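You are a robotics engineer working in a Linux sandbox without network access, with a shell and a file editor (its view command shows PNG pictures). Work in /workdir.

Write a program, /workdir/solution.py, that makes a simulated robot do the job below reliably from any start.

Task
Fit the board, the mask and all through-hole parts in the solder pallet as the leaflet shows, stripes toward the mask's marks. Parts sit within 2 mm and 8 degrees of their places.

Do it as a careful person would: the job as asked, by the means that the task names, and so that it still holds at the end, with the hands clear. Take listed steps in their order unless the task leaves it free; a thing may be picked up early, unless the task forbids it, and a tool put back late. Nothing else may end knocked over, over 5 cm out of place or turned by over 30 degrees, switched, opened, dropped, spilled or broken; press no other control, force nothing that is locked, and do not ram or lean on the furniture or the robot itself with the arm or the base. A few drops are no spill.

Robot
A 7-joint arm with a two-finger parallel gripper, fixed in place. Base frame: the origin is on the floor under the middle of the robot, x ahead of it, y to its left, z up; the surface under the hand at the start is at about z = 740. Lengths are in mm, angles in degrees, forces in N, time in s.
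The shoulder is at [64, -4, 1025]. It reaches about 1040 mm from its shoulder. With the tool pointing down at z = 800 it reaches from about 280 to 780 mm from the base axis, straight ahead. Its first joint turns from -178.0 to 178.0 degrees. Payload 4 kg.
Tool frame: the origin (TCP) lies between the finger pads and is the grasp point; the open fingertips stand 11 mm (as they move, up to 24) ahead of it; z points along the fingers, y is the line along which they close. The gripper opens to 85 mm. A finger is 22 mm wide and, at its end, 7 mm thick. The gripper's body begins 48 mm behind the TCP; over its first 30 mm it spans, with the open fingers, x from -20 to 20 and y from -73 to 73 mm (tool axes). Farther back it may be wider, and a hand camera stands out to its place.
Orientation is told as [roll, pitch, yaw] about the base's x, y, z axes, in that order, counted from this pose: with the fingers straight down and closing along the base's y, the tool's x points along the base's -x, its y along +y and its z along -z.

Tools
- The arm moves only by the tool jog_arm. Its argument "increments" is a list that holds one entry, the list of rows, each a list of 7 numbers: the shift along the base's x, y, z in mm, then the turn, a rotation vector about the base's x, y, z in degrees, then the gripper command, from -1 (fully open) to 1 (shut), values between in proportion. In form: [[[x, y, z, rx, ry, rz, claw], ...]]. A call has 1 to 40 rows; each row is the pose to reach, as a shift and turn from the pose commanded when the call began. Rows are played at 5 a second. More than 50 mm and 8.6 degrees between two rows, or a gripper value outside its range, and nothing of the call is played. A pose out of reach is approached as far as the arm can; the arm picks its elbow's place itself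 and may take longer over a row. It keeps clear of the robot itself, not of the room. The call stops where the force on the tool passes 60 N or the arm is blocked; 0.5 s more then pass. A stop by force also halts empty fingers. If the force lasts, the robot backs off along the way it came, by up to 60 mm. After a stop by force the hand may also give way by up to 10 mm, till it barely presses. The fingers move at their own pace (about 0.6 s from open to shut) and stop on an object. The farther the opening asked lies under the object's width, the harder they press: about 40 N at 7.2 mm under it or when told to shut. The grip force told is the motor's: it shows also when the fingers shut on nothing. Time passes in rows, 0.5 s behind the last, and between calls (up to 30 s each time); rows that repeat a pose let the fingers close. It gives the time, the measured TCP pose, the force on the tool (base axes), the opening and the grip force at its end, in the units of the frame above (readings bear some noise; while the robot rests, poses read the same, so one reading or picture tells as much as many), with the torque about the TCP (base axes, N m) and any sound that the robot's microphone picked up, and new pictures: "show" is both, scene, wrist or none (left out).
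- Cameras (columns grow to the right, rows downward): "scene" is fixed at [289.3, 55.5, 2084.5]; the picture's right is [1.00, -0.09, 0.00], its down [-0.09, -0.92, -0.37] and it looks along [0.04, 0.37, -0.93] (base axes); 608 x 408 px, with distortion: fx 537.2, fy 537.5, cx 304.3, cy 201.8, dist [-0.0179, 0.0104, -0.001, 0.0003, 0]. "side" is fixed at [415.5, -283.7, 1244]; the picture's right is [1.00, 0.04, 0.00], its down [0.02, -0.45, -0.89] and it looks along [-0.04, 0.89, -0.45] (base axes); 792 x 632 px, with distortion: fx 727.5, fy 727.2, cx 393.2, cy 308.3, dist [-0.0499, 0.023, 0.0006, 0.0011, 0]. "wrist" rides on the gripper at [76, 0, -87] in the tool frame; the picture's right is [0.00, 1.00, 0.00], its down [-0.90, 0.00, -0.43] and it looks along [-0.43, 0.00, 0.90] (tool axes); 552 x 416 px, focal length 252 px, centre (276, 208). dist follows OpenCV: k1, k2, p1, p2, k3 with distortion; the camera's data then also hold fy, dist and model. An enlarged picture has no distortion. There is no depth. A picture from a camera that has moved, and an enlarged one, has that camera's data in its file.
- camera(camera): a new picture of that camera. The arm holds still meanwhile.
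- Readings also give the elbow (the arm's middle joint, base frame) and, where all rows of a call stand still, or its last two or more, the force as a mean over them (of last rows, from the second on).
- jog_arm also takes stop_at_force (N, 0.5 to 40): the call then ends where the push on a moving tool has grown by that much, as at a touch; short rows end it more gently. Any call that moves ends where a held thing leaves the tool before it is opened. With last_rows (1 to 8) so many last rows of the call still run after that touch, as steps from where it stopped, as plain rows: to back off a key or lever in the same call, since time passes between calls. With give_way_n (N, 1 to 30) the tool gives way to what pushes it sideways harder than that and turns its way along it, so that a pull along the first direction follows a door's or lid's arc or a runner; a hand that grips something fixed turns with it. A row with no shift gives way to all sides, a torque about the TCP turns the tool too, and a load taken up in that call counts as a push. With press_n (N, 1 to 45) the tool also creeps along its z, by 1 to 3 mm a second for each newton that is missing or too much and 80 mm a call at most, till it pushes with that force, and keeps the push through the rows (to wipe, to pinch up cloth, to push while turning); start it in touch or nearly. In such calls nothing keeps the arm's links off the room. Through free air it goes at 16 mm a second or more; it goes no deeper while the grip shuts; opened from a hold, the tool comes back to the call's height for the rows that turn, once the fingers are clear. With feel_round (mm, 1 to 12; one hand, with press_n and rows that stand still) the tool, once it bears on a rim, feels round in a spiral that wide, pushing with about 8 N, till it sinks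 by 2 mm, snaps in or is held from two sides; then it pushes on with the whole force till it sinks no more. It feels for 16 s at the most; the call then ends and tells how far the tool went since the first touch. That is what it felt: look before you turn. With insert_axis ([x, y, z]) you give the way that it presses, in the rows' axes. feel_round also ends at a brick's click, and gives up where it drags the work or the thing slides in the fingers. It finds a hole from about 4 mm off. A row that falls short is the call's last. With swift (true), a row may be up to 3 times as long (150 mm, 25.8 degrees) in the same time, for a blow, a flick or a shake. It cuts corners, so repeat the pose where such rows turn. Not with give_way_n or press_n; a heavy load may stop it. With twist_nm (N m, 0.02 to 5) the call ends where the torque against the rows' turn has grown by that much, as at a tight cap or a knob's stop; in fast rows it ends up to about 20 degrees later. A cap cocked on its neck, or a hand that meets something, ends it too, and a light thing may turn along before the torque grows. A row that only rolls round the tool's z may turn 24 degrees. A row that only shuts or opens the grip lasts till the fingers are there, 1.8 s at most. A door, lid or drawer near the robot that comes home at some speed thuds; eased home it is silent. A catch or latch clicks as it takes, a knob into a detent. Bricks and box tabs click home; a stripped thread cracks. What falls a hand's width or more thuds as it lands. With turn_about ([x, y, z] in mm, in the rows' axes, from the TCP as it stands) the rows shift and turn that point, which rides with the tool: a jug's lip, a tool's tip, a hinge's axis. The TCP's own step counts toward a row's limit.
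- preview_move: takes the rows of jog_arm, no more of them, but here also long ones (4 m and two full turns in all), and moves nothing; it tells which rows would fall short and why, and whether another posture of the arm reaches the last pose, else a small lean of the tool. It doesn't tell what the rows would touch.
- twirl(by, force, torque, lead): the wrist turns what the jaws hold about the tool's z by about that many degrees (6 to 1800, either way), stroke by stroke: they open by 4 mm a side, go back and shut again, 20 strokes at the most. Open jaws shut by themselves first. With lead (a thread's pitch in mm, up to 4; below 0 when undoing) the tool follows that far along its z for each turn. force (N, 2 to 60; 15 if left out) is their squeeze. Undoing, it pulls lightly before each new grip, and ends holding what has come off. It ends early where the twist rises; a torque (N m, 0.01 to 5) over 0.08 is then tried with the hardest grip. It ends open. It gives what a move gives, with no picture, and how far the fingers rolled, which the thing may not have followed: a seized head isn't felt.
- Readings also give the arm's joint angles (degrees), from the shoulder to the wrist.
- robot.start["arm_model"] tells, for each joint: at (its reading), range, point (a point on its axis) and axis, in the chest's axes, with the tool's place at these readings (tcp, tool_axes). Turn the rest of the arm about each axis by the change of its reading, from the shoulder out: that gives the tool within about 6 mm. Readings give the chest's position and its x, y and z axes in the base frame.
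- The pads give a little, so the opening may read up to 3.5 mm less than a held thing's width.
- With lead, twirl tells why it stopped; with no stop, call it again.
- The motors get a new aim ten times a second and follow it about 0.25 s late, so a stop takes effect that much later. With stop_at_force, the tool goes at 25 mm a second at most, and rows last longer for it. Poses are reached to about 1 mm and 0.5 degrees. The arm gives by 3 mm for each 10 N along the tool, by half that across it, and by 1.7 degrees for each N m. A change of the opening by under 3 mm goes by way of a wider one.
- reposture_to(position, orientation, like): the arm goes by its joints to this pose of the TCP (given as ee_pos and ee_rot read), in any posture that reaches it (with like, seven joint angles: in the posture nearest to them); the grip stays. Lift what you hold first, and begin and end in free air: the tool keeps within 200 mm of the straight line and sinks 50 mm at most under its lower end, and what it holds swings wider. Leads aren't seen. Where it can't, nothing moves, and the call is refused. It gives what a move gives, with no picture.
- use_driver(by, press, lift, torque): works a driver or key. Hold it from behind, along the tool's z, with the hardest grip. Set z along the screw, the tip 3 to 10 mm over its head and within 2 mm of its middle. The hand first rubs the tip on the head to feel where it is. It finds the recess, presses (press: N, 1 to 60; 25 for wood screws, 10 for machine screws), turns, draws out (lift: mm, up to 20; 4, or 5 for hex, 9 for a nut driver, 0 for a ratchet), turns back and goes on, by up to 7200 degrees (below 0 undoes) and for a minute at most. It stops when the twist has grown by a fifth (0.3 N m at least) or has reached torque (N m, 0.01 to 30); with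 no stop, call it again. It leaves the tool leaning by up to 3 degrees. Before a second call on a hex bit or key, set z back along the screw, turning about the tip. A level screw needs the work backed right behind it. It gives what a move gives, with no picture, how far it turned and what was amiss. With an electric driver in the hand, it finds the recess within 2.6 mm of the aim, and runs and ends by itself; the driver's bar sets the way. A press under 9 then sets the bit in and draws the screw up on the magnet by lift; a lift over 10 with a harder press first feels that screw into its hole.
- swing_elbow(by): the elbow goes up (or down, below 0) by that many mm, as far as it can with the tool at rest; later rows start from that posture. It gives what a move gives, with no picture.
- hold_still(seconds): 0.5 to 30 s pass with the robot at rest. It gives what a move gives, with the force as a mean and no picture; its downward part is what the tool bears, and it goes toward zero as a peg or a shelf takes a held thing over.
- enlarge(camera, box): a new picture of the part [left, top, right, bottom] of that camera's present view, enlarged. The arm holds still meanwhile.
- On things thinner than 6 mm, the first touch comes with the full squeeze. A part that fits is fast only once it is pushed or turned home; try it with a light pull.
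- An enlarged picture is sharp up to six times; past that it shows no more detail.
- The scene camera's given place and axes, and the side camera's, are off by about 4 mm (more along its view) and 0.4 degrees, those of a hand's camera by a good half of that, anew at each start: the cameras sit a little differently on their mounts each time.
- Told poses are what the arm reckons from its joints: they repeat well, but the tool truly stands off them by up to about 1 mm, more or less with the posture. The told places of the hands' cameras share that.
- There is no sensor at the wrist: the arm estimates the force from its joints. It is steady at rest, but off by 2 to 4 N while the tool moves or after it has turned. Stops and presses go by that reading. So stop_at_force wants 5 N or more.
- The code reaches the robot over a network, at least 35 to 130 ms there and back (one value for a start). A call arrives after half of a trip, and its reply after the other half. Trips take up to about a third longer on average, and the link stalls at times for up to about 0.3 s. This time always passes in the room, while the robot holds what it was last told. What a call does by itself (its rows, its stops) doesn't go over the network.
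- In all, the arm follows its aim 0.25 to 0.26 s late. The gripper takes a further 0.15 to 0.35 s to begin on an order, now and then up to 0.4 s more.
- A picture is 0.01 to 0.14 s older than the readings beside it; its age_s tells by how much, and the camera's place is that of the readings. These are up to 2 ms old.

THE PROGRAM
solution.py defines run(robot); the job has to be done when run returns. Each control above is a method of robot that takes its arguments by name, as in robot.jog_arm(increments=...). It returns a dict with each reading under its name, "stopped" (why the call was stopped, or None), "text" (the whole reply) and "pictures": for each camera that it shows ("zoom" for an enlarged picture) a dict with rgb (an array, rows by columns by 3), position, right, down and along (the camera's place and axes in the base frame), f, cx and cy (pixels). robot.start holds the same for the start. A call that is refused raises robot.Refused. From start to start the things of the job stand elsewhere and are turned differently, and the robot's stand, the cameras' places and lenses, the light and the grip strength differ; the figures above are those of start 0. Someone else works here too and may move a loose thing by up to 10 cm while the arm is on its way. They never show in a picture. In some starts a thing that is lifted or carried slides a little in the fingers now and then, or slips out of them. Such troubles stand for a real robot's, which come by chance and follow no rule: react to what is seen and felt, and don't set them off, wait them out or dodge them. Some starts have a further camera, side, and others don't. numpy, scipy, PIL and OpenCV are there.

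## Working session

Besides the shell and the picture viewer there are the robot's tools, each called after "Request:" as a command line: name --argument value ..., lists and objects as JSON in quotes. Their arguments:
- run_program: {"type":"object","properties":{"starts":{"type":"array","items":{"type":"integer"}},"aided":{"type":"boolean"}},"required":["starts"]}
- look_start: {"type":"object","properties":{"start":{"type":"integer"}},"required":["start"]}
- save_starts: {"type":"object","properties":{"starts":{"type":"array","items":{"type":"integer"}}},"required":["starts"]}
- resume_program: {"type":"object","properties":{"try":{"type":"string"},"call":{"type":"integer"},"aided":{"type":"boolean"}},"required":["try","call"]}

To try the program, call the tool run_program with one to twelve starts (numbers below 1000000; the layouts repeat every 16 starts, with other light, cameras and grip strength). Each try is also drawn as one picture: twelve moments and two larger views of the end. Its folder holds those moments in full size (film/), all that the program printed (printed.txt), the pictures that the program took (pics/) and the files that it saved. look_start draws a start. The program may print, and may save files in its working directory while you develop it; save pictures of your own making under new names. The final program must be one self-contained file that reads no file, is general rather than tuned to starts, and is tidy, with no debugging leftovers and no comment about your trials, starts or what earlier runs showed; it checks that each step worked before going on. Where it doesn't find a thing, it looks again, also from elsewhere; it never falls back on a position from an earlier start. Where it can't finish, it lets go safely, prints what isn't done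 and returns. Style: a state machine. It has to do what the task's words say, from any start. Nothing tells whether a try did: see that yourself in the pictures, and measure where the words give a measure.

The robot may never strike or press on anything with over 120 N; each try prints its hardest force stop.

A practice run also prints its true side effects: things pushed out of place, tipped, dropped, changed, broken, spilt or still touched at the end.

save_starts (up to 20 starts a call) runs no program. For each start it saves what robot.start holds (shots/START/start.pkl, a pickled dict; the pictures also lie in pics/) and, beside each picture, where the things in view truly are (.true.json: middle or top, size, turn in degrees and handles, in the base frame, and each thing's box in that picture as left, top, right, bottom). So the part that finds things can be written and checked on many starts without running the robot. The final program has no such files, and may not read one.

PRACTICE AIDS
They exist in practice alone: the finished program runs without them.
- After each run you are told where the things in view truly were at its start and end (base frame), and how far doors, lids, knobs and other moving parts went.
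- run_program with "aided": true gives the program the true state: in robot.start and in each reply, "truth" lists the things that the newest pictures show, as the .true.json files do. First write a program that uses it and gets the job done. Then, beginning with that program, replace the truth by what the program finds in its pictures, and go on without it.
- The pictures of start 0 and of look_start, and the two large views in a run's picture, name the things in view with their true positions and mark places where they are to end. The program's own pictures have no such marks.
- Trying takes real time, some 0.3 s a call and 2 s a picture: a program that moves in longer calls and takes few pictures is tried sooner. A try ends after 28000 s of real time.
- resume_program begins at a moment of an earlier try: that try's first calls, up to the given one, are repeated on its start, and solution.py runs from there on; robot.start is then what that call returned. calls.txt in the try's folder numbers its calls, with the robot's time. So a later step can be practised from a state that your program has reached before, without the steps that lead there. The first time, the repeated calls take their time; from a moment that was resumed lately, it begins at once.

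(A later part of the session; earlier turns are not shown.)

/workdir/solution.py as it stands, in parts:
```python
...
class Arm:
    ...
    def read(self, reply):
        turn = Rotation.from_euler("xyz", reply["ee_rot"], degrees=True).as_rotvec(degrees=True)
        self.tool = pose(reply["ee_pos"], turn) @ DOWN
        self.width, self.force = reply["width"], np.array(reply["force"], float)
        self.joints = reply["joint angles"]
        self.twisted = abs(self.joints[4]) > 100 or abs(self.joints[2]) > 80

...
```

Request:
run_program --starts '[50003,50116,50215,50313,50413,50500,50611,50711,50809,50902,51005,51106]' --aided true

```text
start 50003: the program ran to its end; ended at 561 s after 360 calls; force stops 0; side effects: none; picture: runs/031_start50003/film.png
truly, at the start (base frame, mm): black solder pallet middle [323.0, 596.0, 751.0], turned -42.0 degrees; green power board middle [29.0, 721.0, 754.0], turned -49.0 degrees; beige placing mask middle [168.0, 859.0, 754.0], turned -40.0 degrees; blue transformer middle [509.0, 466.0, 762.0], turned -36.0 degrees; large black capacitor middle [477.0, 422.0, 765.0], turned -36.0 degrees; large black capacitor middle [521.0, 391.0, 765.0], turned -36.0 degrees; large black capacitor middle [565.0, 359.0, 765.0], turned -36.0 degrees; purple capacitor middle [606.0, 396.0, 761.0], turned -36.0 degrees; purple capacitor middle [641.0, 372.0, 761.0], turned -36.0 degrees; upright ring choke middle [564.0, 427.0, 764.0], turned -36.0 degrees; yellow film capacitor middle [608.0, 329.0, 758.0], turned -36.0 degrees; yellow film capacitor middle [583.0, 295.0, 758.0], turned -36.0 degrees; black power relay middle [453.0, 388.0, 758.0], turned -36.0 degrees; black power relay middle [497.0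, 357.0, 758.0], turned -36.0 degrees; black power relay middle [541.0, 325.0, 758.0], turned -36.0 degrees; grey screw terminal middle [430.0, 355.0, 757.0], turned -36.0 degrees
truly, at the end (base frame, mm): black solder pallet middle [323.0, 596.0, 751.0], turned -42.0 degrees; green power board middle [323.0, 596.0, 764.0], turned -42.0 degrees; beige placing mask middle [323.0, 596.0, 766.0], turned -42.0 degrees; blue transformer middle [297.0, 684.0, 765.0], turned -42.0 degrees; large black capacitor middle [339.0, 647.0, 768.0], turned -42.0 degrees; large black capacitor middle [373.0, 616.0, 768.0], turned -42.0 degrees; large black capacitor middle [407.0, 586.0, 768.0], turned -42.0 degrees; purple capacitor middle [369.0, 566.0, 764.0], turned -40.0 degrees; purple capacitor middle [394.0, 544.0, 764.0], turned -42.0 degrees; upright ring choke middle [269.0, 656.0, 767.0], turned -42.0 degrees; yellow film capacitor middle [244.0, 634.0, 761.0], turned -42.0 degrees; yellow film capacitor middle [275.0, 606.0, 761.0], turned -42.0 degrees; black power relay middle [306.0, 578.0, 761.0], turned -42.0 degrees; black power relay middle [369.0, 522.0, 761.0], turned -42.0 degrees; black power relay middle [338.0, 550.0, 761.0], turned -42.0 degrees; grey screw terminal middle [252.0, 581.0, 760.0], turned -42.0 degrees
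All is fitted.
0 loc MOVE ok
1 loc MOVE ok
calls 360 t 560.9 real 807 cpu 35

start 50116: the program ran to its end; ended at 654 s after 386 calls; force stops 0; side effects: none; picture: runs/031_start50116/film.png
truly, at the start (base frame, mm): black solder pallet middle [296.0, 578.0, 751.0], turned -41.0 degrees; green power board middle [44.0, 738.0, 754.0], turned -31.0 degrees; beige placing mask middle [194.0, 859.0, 754.0], turned -45.0 degrees; blue transformer middle [498.0, 467.0, 762.0], turned -32.0 degrees; large black capacitor middle [470.0, 421.0, 765.0], turned -32.0 degrees; large black capacitor middle [516.0, 393.0, 765.0], turned -32.0 degrees; large black capacitor middle [562.0, 365.0, 765.0], turned -32.0 degrees; purple capacitor middle [600.0, 404.0, 761.0], turned -32.0 degrees; purple capacitor middle [636.0, 382.0, 761.0], turned -32.0 degrees; upright ring choke middle [556.0, 432.0, 764.0], turned -32.0 degrees; yellow film capacitor middle [606.0, 338.0, 758.0], turned -32.0 degrees; yellow film capacitor middle [584.0, 302.0, 758.0], turned -32.0 degrees; black power relay middle [448.0, 386.0, 758.0], turned -32.0 degrees; black power relay middle [494.0, 357.0, 758.0], turned -32.0 degrees; black power relay middle [540.0, 329.0, 758.0], turned -32.0 degrees; grey screw terminal middle [427.0, 352.0, 757.0], turned -32.0 degrees
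truly, at the end (base frame, mm): black solder pallet middle [296.0, 578.0, 751.0], turned -41.0 degrees; green power board middle [296.0, 578.0, 764.0], turned -41.0 degrees; beige placing mask middle [297.0, 578.0, 766.0], turned -41.0 degrees; blue transformer middle [270.0, 666.0, 765.0], turned -41.0 degrees; large black capacitor middle [311.0, 629.0, 768.0], turned -41.0 degrees; large black capacitor middle [346.0, 598.0, 768.0], turned -41.0 degrees; large black capacitor middle [380.0, 568.0, 768.0], turned -40.0 degrees; purple capacitor middle [342.0, 548.0, 764.0], turned -39.0 degrees; purple capacitor middle [368.0, 527.0, 764.0], turned -41.0 degrees; upright ring choke middle [242.0, 638.0, 767.0], turned -41.0 degrees; yellow film capacitor middle [217.0, 615.0, 761.0], turned -41.0 degrees; yellow film capacitor middle [249.0, 587.0, 761.0], turned -41.0 degrees; black power relay middle [280.0, 559.0, 761.0], turned -41.0 degrees; black power relay middle [343.0, 504.0, 761.0], turned -41.0 degrees; black power relay middle [312.0, 532.0, 761.0], turned -42.0 degrees; grey screw terminal middle [226.0, 562.0, 760.0], turned -41.0 degrees
All is fitted.
0 loc MOVE ok
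1 loc DROP loc DROP loc MOVE coax carry align inser coax ok
calls 386 t 653.9 real 930 cpu 55

start 50215: the program ran to its end; ended at 565 s after 372 calls; force stops 0; side effects: none; picture: runs/031_start50215/film.png
truly, at the start (base frame, mm): black solder pallet middle [339.0, 627.0, 751.0], turned -55.0 degrees; green power board middle [40.0, 732.0, 754.0], turned -36.0 degrees; beige placing mask middle [170.0, 863.0, 754.0], turned -45.0 degrees; blue transformer middle [554.0, 500.0, 762.0], turned -52.0 degrees; large black capacitor middle [511.0, 467.0, 765.0], turned -52.0 degrees; large black capacitor middle [544.0, 424.0, 765.0], turned -52.0 degrees; large black capacitor middle [577.0, 382.0, 765.0], turned -52.0 degrees; purple capacitor middle [627.0, 405.0, 761.0], turned -52.0 degrees; purple capacitor middle [652.0, 372.0, 761.0], turned -52.0 degrees; upright ring choke middle [595.0, 446.0, 764.0], turned -52.0 degrees; yellow film capacitor middle [608.0, 340.0, 758.0], turned -52.0 degrees; yellow film capacitor middle [575.0, 315.0, 758.0], turned -52.0 degrees; black power relay middle [478.0, 442.0, 758.0], turned -52.0 degrees; black power relay middle [511.0, 399.0, 758.0], turned -52.0 degrees; black power relay middle [543.0, 356.0, 758.0], turned -52.0 degrees; grey screw terminal middle [446.0, 417.0, 757.0], turned -52.0 degrees
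truly, at the end (base frame, mm): black solder pallet middle [339.0, 627.0, 751.0], turned -55.0 degrees; green power board middle [339.0, 627.0, 764.0], turned -55.0 degrees; beige placing mask middle [339.0, 627.0, 766.0], turned -55.0 degrees; blue transformer middle [333.0, 718.0, 765.0], turned -55.0 degrees; large black capacitor middle [366.0, 673.0, 768.0], turned -54.0 degrees; large black capacitor middle [392.0, 635.0, 768.0], turned -55.0 degrees; large black capacitor middle [419.0, 598.0, 768.0], turned -54.0 degrees; purple capacitor middle [377.0, 588.0, 764.0], turned -54.0 degrees; purple capacitor middle [397.0, 560.0, 764.0], turned -54.0 degrees; upright ring choke middle [299.0, 697.0, 767.0], turned -55.0 degrees; yellow film capacitor middle [270.0, 681.0, 761.0], turned -55.0 degrees; yellow film capacitor middle [294.0, 647.0, 761.0], turned -55.0 degrees; black power relay middle [319.0, 613.0, 761.0], turned -55.0 degrees; black power relay middle [367.0, 544.0, 761.0], turned -55.0 degrees; black power relay middle [343.0, 578.0, 761.0], turned -55.0 degrees; grey screw terminal middle [266.0, 627.0, 760.0], turned -55.0 degrees
All is fitted.
0 loc MOVE ok
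1 loc MOVE ok
10 MOVE coax ok
calls 372 t 565.5 real 833 cpu 38

start 50313: the program ran to its end; ended at 544 s after 361 calls; force stops 0; side effects: none; picture: runs/031_start50313/film.png
truly, at the start (base frame, mm): black solder pallet middle [369.0, 636.0, 751.0], turned -49.0 degrees; green power board middle [49.0, 762.0, 754.0], turned -46.0 degrees; beige placing mask middle [192.0, 871.0, 754.0], turned -41.0 degrees; blue transformer middle [485.0, 466.0, 762.0], turned -41.0 degrees; large black capacitor middle [449.0, 425.0, 765.0], turned -41.0 degrees; large black capacitor middle [490.0, 389.0, 765.0], turned -41.0 degrees; large black capacitor middle [531.0, 354.0, 765.0], turned -41.0 degrees; purple capacitor middle [576.0, 387.0, 761.0], turned -41.0 degrees; purple capacitor middle [607.0, 359.0, 761.0], turned -41.0 degrees; upright ring choke middle [536.0, 421.0, 764.0], turned -41.0 degrees; yellow film capacitor middle [570.0, 320.0, 758.0], turned -41.0 degrees; yellow film capacitor middle [543.0, 288.0, 758.0], turned -41.0 degrees; black power relay middle [422.0, 393.0, 758.0], turned -41.0 degrees; black power relay middle [463.0, 358.0, 758.0], turned -41.0 degrees; black power relay middle [504.0, 322.0, 758.0], turned -41.0 degrees; grey screw terminal middle [396.0, 363.0, 757.0], turned -41.0 degrees
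truly, at the end (base frame, mm): black solder pallet middle [370.0, 636.0, 751.0], turned -49.0 degrees; green power board middle [370.0, 636.0, 764.0], turned -49.0 degrees; beige placing mask middle [370.0, 637.0, 766.0], turned -49.0 degrees; blue transformer middle [355.0, 727.0, 765.0], turned -49.0 degrees; large black capacitor middle [392.0, 685.0, 768.0], turned -49.0 degrees; large black capacitor middle [422.0, 650.0, 768.0], turned -49.0 degrees; large black capacitor middle [452.0, 616.0, 768.0], turned -49.0 degrees; purple capacitor middle [411.0, 601.0, 764.0], turned -49.0 degrees; purple capacitor middle [434.0, 576.0, 764.0], turned -49.0 degrees; upright ring choke middle [324.0, 702.0, 767.0], turned -49.0 degrees; yellow film capacitor middle [296.0, 684.0, 761.0], turned -49.0 degrees; yellow film capacitor middle [324.0, 652.0, 761.0], turned -49.0 degrees; black power relay middle [351.0, 620.0, 761.0], turned -49.0 degrees; black power relay middle [407.0, 557.0, 761.0], turned -48.0 degrees; black power relay middle [379.0, 589.0, 761.0], turned -49.0 degrees; grey screw terminal middle [298.0, 630.0, 760.0], turned -49.0 degrees
All is fitted.
0 loc MOVE ok
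1 loc MOVE ok
calls 361 t 543.8 real 817 cpu 32

start 50413: the program ran to its end; ended at 570 s after 371 calls; force stops 0; side effects: none; picture: runs/031_start50413/film.png
truly, at the start (base frame, mm): black solder pallet middle [345.0, 638.0, 751.0], turned -54.0 degrees; green power board middle [35.0, 722.0, 754.0], turned -44.0 degrees; beige placing mask middle [168.0, 853.0, 754.0], turned -47.0 degrees; blue transformer middle [573.0, 526.0, 762.0], turned -56.0 degrees; large black capacitor middle [529.0, 496.0, 765.0], turned -56.0 degrees; large black capacitor middle [559.0, 451.0, 765.0], turned -56.0 degrees; large black capacitor middle [589.0, 407.0, 765.0], turned -56.0 degrees; purple capacitor middle [641.0, 427.0, 761.0], turned -56.0 degrees; purple capacitor middle [664.0, 392.0, 761.0], turned -56.0 degrees; upright ring choke middle [611.0, 470.0, 764.0], turned -56.0 degrees; yellow film capacitor middle [618.0, 364.0, 758.0], turned -56.0 degrees; yellow film capacitor middle [584.0, 340.0, 758.0], turned -56.0 degrees; black power relay middle [494.0, 472.0, 758.0], turned -56.0 degrees; black power relay middle [524.0, 428.0, 758.0], turned -56.0 degrees; black power relay middle [554.0, 383.0, 758.0], turned -56.0 degrees; grey screw terminal middle [461.0, 450.0, 757.0], turned -56.0 degrees
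truly, at the end (base frame, mm): black solder pallet middle [345.0, 638.0, 751.0], turned -54.0 degrees; green power board middle [345.0, 638.0, 764.0], turned -54.0 degrees; beige placing mask middle [345.0, 638.0, 766.0], turned -54.0 degrees; blue transformer middle [337.0, 730.0, 765.0], turned -54.0 degrees; large black capacitor middle [370.0, 684.0, 768.0], turned -54.0 degrees; large black capacitor middle [397.0, 648.0, 768.0], turned -52.0 degrees; large black capacitor middle [425.0, 610.0, 768.0], turned -53.0 degrees; purple capacitor middle [383.0, 600.0, 764.0], turned -53.0 degrees; purple capacitor middle [403.0, 572.0, 764.0], turned -53.0 degrees; upright ring choke middle [304.0, 708.0, 767.0], turned -54.0 degrees; yellow film capacitor middle [275.0, 691.0, 761.0], turned -54.0 degrees; yellow film capacitor middle [300.0, 657.0, 761.0], turned -54.0 degrees; black power relay middle [324.0, 623.0, 761.0], turned -53.0 degrees; black power relay middle [374.0, 556.0, 761.0], turned -53.0 degrees; black power relay middle [349.0, 590.0, 761.0], turned -53.0 degrees; grey screw terminal middle [272.0, 637.0, 760.0], turned -53.0 degrees
All is fitted.
0 loc MOVE ok
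1 loc MOVE ok
calls 371 t 570.1 real 841 cpu 36

start 50500: the program ran to its end; ended at 573 s after 365 calls; force stops 0; side effects: none; picture: runs/031_start50500/film.png
truly, at the start (base frame, mm): black solder pallet middle [296.0, 578.0, 751.0], turned -41.0 degrees; green power board middle [44.0, 738.0, 754.0], turned -31.0 degrees; beige placing mask middle [194.0, 859.0, 754.0], turned -45.0 degrees; blue transformer middle [498.0, 467.0, 762.0], turned -32.0 degrees; large black capacitor middle [470.0, 421.0, 765.0], turned -32.0 degrees; large black capacitor middle [516.0, 393.0, 765.0], turned -32.0 degrees; large black capacitor middle [562.0, 365.0, 765.0], turned -32.0 degrees; purple capacitor middle [600.0, 404.0, 761.0], turned -32.0 degrees; purple capacitor middle [636.0, 382.0, 761.0], turned -32.0 degrees; upright ring choke middle [556.0, 432.0, 764.0], turned -32.0 degrees; yellow film capacitor middle [606.0, 338.0, 758.0], turned -32.0 degrees; yellow film capacitor middle [584.0, 302.0, 758.0], turned -32.0 degrees; black power relay middle [448.0, 386.0, 758.0], turned -32.0 degrees; black power relay middle [494.0, 357.0, 758.0], turned -32.0 degrees; black power relay middle [540.0, 329.0, 758.0], turned -32.0 degrees; grey screw terminal middle [427.0, 352.0, 757.0], turned -32.0 degrees
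truly, at the end (base frame, mm): black solder pallet middle [296.0, 578.0, 751.0], turned -41.0 degrees; green power board middle [296.0, 578.0, 764.0], turned -41.0 degrees; beige placing mask middle [296.0, 579.0, 766.0], turned -41.0 degrees; blue transformer middle [270.0, 666.0, 765.0], turned -41.0 degrees; large black capacitor middle [312.0, 629.0, 768.0], turned -42.0 degrees; large black capacitor middle [346.0, 599.0, 768.0], turned -41.0 degrees; large black capacitor middle [380.0, 568.0, 768.0], turned -41.0 degrees; purple capacitor middle [342.0, 549.0, 764.0], turned -41.0 degrees; purple capacitor middle [368.0, 527.0, 764.0], turned -41.0 degrees; upright ring choke middle [242.0, 638.0, 767.0], turned -41.0 degrees; yellow film capacitor middle [216.0, 615.0, 761.0], turned -41.0 degrees; yellow film capacitor middle [248.0, 588.0, 761.0], turned -41.0 degrees; black power relay middle [280.0, 560.0, 761.0], turned -42.0 degrees; black power relay middle [343.0, 504.0, 761.0], turned -41.0 degrees; black power relay middle [312.0, 532.0, 761.0], turned -41.0 degrees; grey screw terminal middle [226.0, 562.0, 760.0], turned -41.0 degrees
All is fitted.
0 loc MOVE ok
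1 loc MOVE ok
10 MOVE coax ok
calls 365 t 573.2 real 820 cpu 36

start 50611: the program ran to its end; ended at 562 s after 361 calls; force stops 0; side effects: none; picture: runs/031_start50611/film.png
truly, at the start (base frame, mm): black solder pallet middle [323.0, 596.0, 751.0], turned -42.0 degrees; green power board middle [29.0, 721.0, 754.0], turned -49.0 degrees; beige placing mask middle [168.0, 859.0, 754.0], turned -40.0 degrees; blue transformer middle [509.0, 466.0, 762.0], turned -36.0 degrees; large black capacitor middle [477.0, 422.0, 765.0], turned -36.0 degrees; large black capacitor middle [521.0, 391.0, 765.0], turned -36.0 degrees; large black capacitor middle [565.0, 359.0, 765.0], turned -36.0 degrees; purple capacitor middle [606.0, 396.0, 761.0], turned -36.0 degrees; purple capacitor middle [641.0, 372.0, 761.0], turned -36.0 degrees; upright ring choke middle [564.0, 427.0, 764.0], turned -36.0 degrees; yellow film capacitor middle [608.0, 329.0, 758.0], turned -36.0 degrees; yellow film capacitor middle [583.0, 295.0, 758.0], turned -36.0 degrees; black power relay middle [453.0, 388.0, 758.0], turned -36.0 degrees; black power relay middle [497.0, 357.0, 758.0], turned -36.0 degrees; black power relay middle [541.0, 325.0, 758.0], turned -36.0 degrees; grey screw terminal middle [430.0, 355.0, 757.0], turned -36.0 degrees
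truly, at the end (base frame, mm): black solder pallet middle [323.0, 596.0, 751.0], turned -42.0 degrees; green power board middle [323.0, 596.0, 764.0], turned -42.0 degrees; beige placing mask middle [323.0, 596.0, 766.0], turned -42.0 degrees; blue transformer middle [297.0, 684.0, 765.0], turned -42.0 degrees; large black capacitor middle [338.0, 646.0, 768.0], turned -42.0 degrees; large black capacitor middle [373.0, 616.0, 768.0], turned -41.0 degrees; large black capacitor middle [407.0, 585.0, 768.0], turned -42.0 degrees; purple capacitor middle [368.0, 566.0, 764.0], turned -42.0 degrees; purple capacitor middle [394.0, 543.0, 764.0], turned -41.0 degrees; upright ring choke middle [269.0, 656.0, 767.0], turned -42.0 degrees; yellow film capacitor middle [243.0, 634.0, 761.0], turned -42.0 degrees; yellow film capacitor middle [275.0, 606.0, 761.0], turned -42.0 degrees; black power relay middle [306.0, 578.0, 761.0], turned -42.0 degrees; black power relay middle [369.0, 522.0, 761.0], turned -42.0 degrees; black power relay middle [338.0, 549.0, 761.0], turned -42.0 degrees; grey screw terminal middle [252.0, 580.0, 760.0], turned -42.0 degrees
All is fitted.
0 loc MOVE ok
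1 loc MOVE ok
7 MOVE coax ok
calls 361 t 562.4 real 836 cpu 35

start 50711: the program ran to its end; ended at 620 s after 376 calls; force stops 0; side effects: none; picture: runs/031_start50711/film.png
truly, at the start (base frame, mm): black solder pallet middle [339.0, 627.0, 751.0], turned -55.0 degrees; green power board middle [40.0, 732.0, 754.0], turned -36.0 degrees; beige placing mask middle [170.0, 863.0, 754.0], turned -45.0 degrees; blue transformer middle [554.0, 500.0, 762.0], turned -52.0 degrees; large black capacitor middle [511.0, 467.0, 765.0], turned -52.0 degrees; large black capacitor middle [544.0, 424.0, 765.0], turned -52.0 degrees; large black capacitor middle [577.0, 382.0, 765.0], turned -52.0 degrees; purple capacitor middle [627.0, 405.0, 761.0], turned -52.0 degrees; purple capacitor middle [652.0, 372.0, 761.0], turned -52.0 degrees; upright ring choke middle [595.0, 446.0, 764.0], turned -52.0 degrees; yellow film capacitor middle [608.0, 340.0, 758.0], turned -52.0 degrees; yellow film capacitor middle [575.0, 315.0, 758.0], turned -52.0 degrees; black power relay middle [478.0, 442.0, 758.0], turned -52.0 degrees; black power relay middle [511.0, 399.0, 758.0], turned -52.0 degrees; black power relay middle [543.0, 356.0, 758.0], turned -52.0 degrees; grey screw terminal middle [446.0, 417.0, 757.0], turned -52.0 degrees
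truly, at the end (base frame, mm): black solder pallet middle [339.0, 627.0, 751.0], turned -55.0 degrees; green power board middle [339.0, 627.0, 764.0], turned -55.0 degrees; beige placing mask middle [339.0, 627.0, 766.0], turned -55.0 degrees; blue transformer middle [333.0, 719.0, 765.0], turned -55.0 degrees; large black capacitor middle [366.0, 673.0, 768.0], turned -55.0 degrees; large black capacitor middle [393.0, 636.0, 768.0], turned -54.0 degrees; large black capacitor middle [419.0, 598.0, 768.0], turned -54.0 degrees; purple capacitor middle [377.0, 588.0, 764.0], turned -55.0 degrees; purple capacitor middle [397.0, 561.0, 764.0], turned -54.0 degrees; upright ring choke middle [299.0, 697.0, 767.0], turned -54.0 degrees; yellow film capacitor middle [270.0, 682.0, 761.0], turned -55.0 degrees; yellow film capacitor middle [294.0, 647.0, 761.0], turned -55.0 degrees; black power relay middle [319.0, 613.0, 761.0], turned -55.0 degrees; black power relay middle [367.0, 545.0, 761.0], turned -55.0 degrees; black power relay middle [343.0, 579.0, 761.0], turned -55.0 degrees; grey screw terminal middle [267.0, 628.0, 760.0], turned -55.0 degrees
All is fitted.
0 loc MOVE ok
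1 loc DROP loc MOVE ok
calls 376 t 619.9 real 886 cpu 51

start 50809: the program ran to its end; ended at 546 s after 360 calls; force stops 0; side effects: none; picture: runs/031_start50809/film.png
truly, at the start (base frame, mm): black solder pallet middle [369.0, 636.0, 751.0], turned -49.0 degrees; green power board middle [49.0, 762.0, 754.0], turned -46.0 degrees; beige placing mask middle [192.0, 871.0, 754.0], turned -41.0 degrees; blue transformer middle [485.0, 466.0, 762.0], turned -41.0 degrees; large black capacitor middle [449.0, 425.0, 765.0], turned -41.0 degrees; large black capacitor middle [490.0, 389.0, 765.0], turned -41.0 degrees; large black capacitor middle [531.0, 354.0, 765.0], turned -41.0 degrees; purple capacitor middle [576.0, 387.0, 761.0], turned -41.0 degrees; purple capacitor middle [607.0, 359.0, 761.0], turned -41.0 degrees; upright ring choke middle [536.0, 421.0, 764.0], turned -41.0 degrees; yellow film capacitor middle [570.0, 320.0, 758.0], turned -41.0 degrees; yellow film capacitor middle [543.0, 288.0, 758.0], turned -41.0 degrees; black power relay middle [422.0, 393.0, 758.0], turned -41.0 degrees; black power relay middle [463.0, 358.0, 758.0], turned -41.0 degrees; black power relay middle [504.0, 322.0, 758.0], turned -41.0 degrees; grey screw terminal middle [396.0, 363.0, 757.0], turned -41.0 degrees
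truly, at the end (base frame, mm): black solder pallet middle [369.0, 637.0, 751.0], turned -49.0 degrees; green power board middle [369.0, 637.0, 764.0], turned -49.0 degrees; beige placing mask middle [369.0, 637.0, 766.0], turned -49.0 degrees; blue transformer middle [354.0, 727.0, 765.0], turned -49.0 degrees; large black capacitor middle [391.0, 685.0, 768.0], turned -48.0 degrees; large black capacitor middle [421.0, 651.0, 768.0], turned -49.0 degrees; large black capacitor middle [452.0, 616.0, 768.0], turned -48.0 degrees; purple capacitor middle [411.0, 602.0, 764.0], turned -49.0 degrees; purple capacitor middle [433.0, 576.0, 764.0], turned -48.0 degrees; upright ring choke middle [323.0, 703.0, 767.0], turned -49.0 degrees; yellow film capacitor middle [295.0, 684.0, 761.0], turned -49.0 degrees; yellow film capacitor middle [323.0, 652.0, 761.0], turned -49.0 degrees; black power relay middle [351.0, 621.0, 761.0], turned -49.0 degrees; black power relay middle [406.0, 557.0, 761.0], turned -49.0 degrees; black power relay middle [378.0, 589.0, 761.0], turned -49.0 degrees; grey screw terminal middle [297.0, 629.0, 760.0], turned -49.0 degrees
All is fitted.
0 loc MOVE ok
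1 loc MOVE ok
calls 360 t 546.1 real 788 cpu 33

start 50902: the program ran to its end; ended at 610 s after 379 calls; force stops 0; side effects: none; picture: runs/031_start50902/film.png
truly, at the start (base frame, mm): black solder pallet middle [353.0, 620.0, 751.0], turned -43.0 degrees; green power board middle [27.0, 719.0, 754.0], turned -49.0 degrees; beige placing mask middle [189.0, 860.0, 754.0], turned -33.0 degrees; blue transformer middle [510.0, 452.0, 762.0], turned -58.0 degrees; large black capacitor middle [464.0, 424.0, 765.0], turned -58.0 degrees; large black capacitor middle [493.0, 378.0, 765.0], turned -58.0 degrees; large black capacitor middle [522.0, 332.0, 765.0], turned -58.0 degrees; purple capacitor middle [574.0, 351.0, 761.0], turned -58.0 degrees; purple capacitor middle [596.0, 315.0, 761.0], turned -58.0 degrees; upright ring choke middle [546.0, 395.0, 764.0], turned -58.0 degrees; yellow film capacitor middle [549.0, 288.0, 758.0], turned -58.0 degrees; yellow film capacitor middle [513.0, 266.0, 758.0], turned -58.0 degrees; black power relay middle [429.0, 401.0, 758.0], turned -58.0 degrees; black power relay middle [457.0, 356.0, 758.0], turned -58.0 degrees; black power relay middle [486.0, 310.0, 758.0], turned -58.0 degrees; grey screw terminal middle [395.0, 380.0, 757.0], turned -58.0 degrees
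truly, at the end (base frame, mm): black solder pallet middle [353.0, 620.0, 751.0], turned -43.0 degrees; green power board middle [353.0, 620.0, 764.0], turned -43.0 degrees; beige placing mask middle [353.0, 620.0, 766.0], turned -43.0 degrees; blue transformer middle [329.0, 709.0, 765.0], turned -43.0 degrees; large black capacitor middle [370.0, 671.0, 768.0], turned -43.0 degrees; large black capacitor middle [403.0, 639.0, 768.0], turned -42.0 degrees; large black capacitor middle [437.0, 608.0, 768.0], turned -43.0 degrees; purple capacitor middle [398.0, 589.0, 764.0], turned -43.0 degrees; purple capacitor middle [424.0, 567.0, 764.0], turned -42.0 degrees; upright ring choke middle [300.0, 680.0, 767.0], turned -43.0 degrees; yellow film capacitor middle [274.0, 659.0, 761.0], turned -43.0 degrees; yellow film capacitor middle [305.0, 631.0, 761.0], turned -43.0 degrees; black power relay middle [336.0, 602.0, 761.0], turned -43.0 degrees; black power relay middle [398.0, 545.0, 761.0], turned -43.0 degrees; black power relay middle [368.0, 573.0, 761.0], turned -43.0 degrees; grey screw terminal middle [282.0, 606.0, 760.0], turned -43.0 degrees
All is fitted.
0 loc DROP loc MOVE ok
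1 loc MOVE coax carry align inser ok
calls 379 t 610.3 real 872 cpu 35

start 51005: the program ran to its end; ended at 564 s after 370 calls; force stops 0; side effects: none; picture: runs/031_start51005/film.png
truly, at the start (base frame, mm): black solder pallet middle [345.0, 638.0, 751.0], turned -54.0 degrees; green power board middle [35.0, 722.0, 754.0], turned -44.0 degrees; beige placing mask middle [168.0, 853.0, 754.0], turned -47.0 degrees; blue transformer middle [573.0, 526.0, 762.0], turned -56.0 degrees; large black capacitor middle [529.0, 496.0, 765.0], turned -56.0 degrees; large black capacitor middle [559.0, 451.0, 765.0], turned -56.0 degrees; large black capacitor middle [589.0, 407.0, 765.0], turned -56.0 degrees; purple capacitor middle [641.0, 427.0, 761.0], turned -56.0 degrees; purple capacitor middle [664.0, 392.0, 761.0], turned -56.0 degrees; upright ring choke middle [611.0, 470.0, 764.0], turned -56.0 degrees; yellow film capacitor middle [618.0, 364.0, 758.0], turned -56.0 degrees; yellow film capacitor middle [584.0, 340.0, 758.0], turned -56.0 degrees; black power relay middle [494.0, 472.0, 758.0], turned -56.0 degrees; black power relay middle [524.0, 428.0, 758.0], turned -56.0 degrees; black power relay middle [554.0, 383.0, 758.0], turned -56.0 degrees; grey screw terminal middle [461.0, 450.0, 757.0], turned -56.0 degrees
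truly, at the end (base frame, mm): black solder pallet middle [345.0, 638.0, 751.0], turned -54.0 degrees; green power board middle [345.0, 638.0, 764.0], turned -54.0 degrees; beige placing mask middle [345.0, 638.0, 766.0], turned -54.0 degrees; blue transformer middle [337.0, 730.0, 765.0], turned -54.0 degrees; large black capacitor middle [371.0, 685.0, 768.0], turned -54.0 degrees; large black capacitor middle [398.0, 647.0, 768.0], turned -54.0 degrees; large black capacitor middle [425.0, 611.0, 768.0], turned -54.0 degrees; purple capacitor middle [383.0, 599.0, 764.0], turned -53.0 degrees; purple capacitor middle [403.0, 572.0, 764.0], turned -53.0 degrees; upright ring choke middle [304.0, 707.0, 767.0], turned -54.0 degrees; yellow film capacitor middle [275.0, 691.0, 761.0], turned -54.0 degrees; yellow film capacitor middle [300.0, 658.0, 761.0], turned -54.0 degrees; black power relay middle [325.0, 624.0, 761.0], turned -54.0 degrees; black power relay middle [375.0, 556.0, 761.0], turned -53.0 degrees; black power relay middle [350.0, 590.0, 761.0], turned -53.0 degrees; grey screw terminal middle [272.0, 637.0, 760.0], turned -54.0 degrees
All is fitted.
0 loc MOVE coax carry align inser ok
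1 loc MOVE ok
calls 370 t 564.2 real 830 cpu 37

start 51106: the program ran to its end; ended at 581 s after 368 calls; force stops 0; side effects: none; picture: runs/031_start51106/film.png
truly, at the start (base frame, mm): black solder pallet middle [349.0, 633.0, 751.0], turned -34.0 degrees; green power board middle [38.0, 737.0, 754.0], turned -52.0 degrees; beige placing mask middle [175.0, 864.0, 754.0], turned -48.0 degrees; blue transformer middle [553.0, 512.0, 762.0], turned -49.0 degrees; large black capacitor middle [513.0, 476.0, 765.0], turned -49.0 degrees; large black capacitor middle [549.0, 436.0, 765.0], turned -49.0 degrees; large black capacitor middle [584.0, 395.0, 765.0], turned -49.0 degrees; purple capacitor middle [633.0, 422.0, 761.0], turned -49.0 degrees; purple capacitor middle [661.0, 391.0, 761.0], turned -49.0 degrees; upright ring choke middle [598.0, 461.0, 764.0], turned -49.0 degrees; yellow film capacitor middle [619.0, 356.0, 758.0], turned -49.0 degrees; yellow film capacitor middle [587.0, 329.0, 758.0], turned -49.0 degrees; black power relay middle [481.0, 449.0, 758.0], turned -49.0 degrees; black power relay middle [517.0, 408.0, 758.0], turned -49.0 degrees; black power relay middle [553.0, 368.0, 758.0], turned -49.0 degrees; grey screw terminal middle [451.0, 422.0, 757.0], turned -49.0 degrees
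truly, at the end (base frame, mm): black solder pallet middle [349.0, 633.0, 751.0], turned -34.0 degrees; green power board middle [349.0, 633.0, 764.0], turned -34.0 degrees; beige placing mask middle [349.0, 633.0, 766.0], turned -34.0 degrees; blue transformer middle [312.0, 716.0, 765.0], turned -34.0 degrees; large black capacitor middle [358.0, 685.0, 768.0], turned -34.0 degrees; large black capacitor middle [396.0, 659.0, 768.0], turned -34.0 degrees; large black capacitor middle [434.0, 633.0, 768.0], turned -34.0 degrees; purple capacitor middle [398.0, 609.0, 764.0], turned -34.0 degrees; purple capacitor middle [427.0, 590.0, 764.0], turned -34.0 degrees; upright ring choke middle [288.0, 685.0, 767.0], turned -34.0 degrees; yellow film capacitor middle [265.0, 660.0, 761.0], turned -34.0 degrees; yellow film capacitor middle [300.0, 636.0, 761.0], turned -34.0 degrees; black power relay middle [335.0, 612.0, 761.0], turned -34.0 degrees; black power relay middle [405.0, 565.0, 761.0], turned -34.0 degrees; black power relay middle [370.0, 588.0, 761.0], turned -34.0 degrees; grey screw terminal middle [281.0, 608.0, 760.0], turned -35.0 degrees
All is fitted.
0 loc MOVE ok
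1 loc MOVE coax carry align inser ok
10 MOVE coax ok
calls 368 t 580.8 real 867 cpu 37
```

```bash
cd /workdir && cat build.sh && ./build.sh final && cmp solution.py final_v7.py && echo same && wc solution.py && python3 -c "import ast;ast.parse(open('solution.py').read())" && grep -n -i "truth\|open(\|pickle\|imwrite\|debug\|trial\|earlier" solution.py | head -20
```

```text
#!/bin/bash
cd /workdir
if [ "$1" = final ]; then cat src/[a-y]_*.py > solution.py; else cat src/[a-z]_*.py > solution.py; fi
python3 -c "import ast;ast.parse(open('solution.py').read())" && python3 -B -c "import solution" && wc -l solution.py
2009 solution.py
same
 2009 11585 93218 solution.py
```

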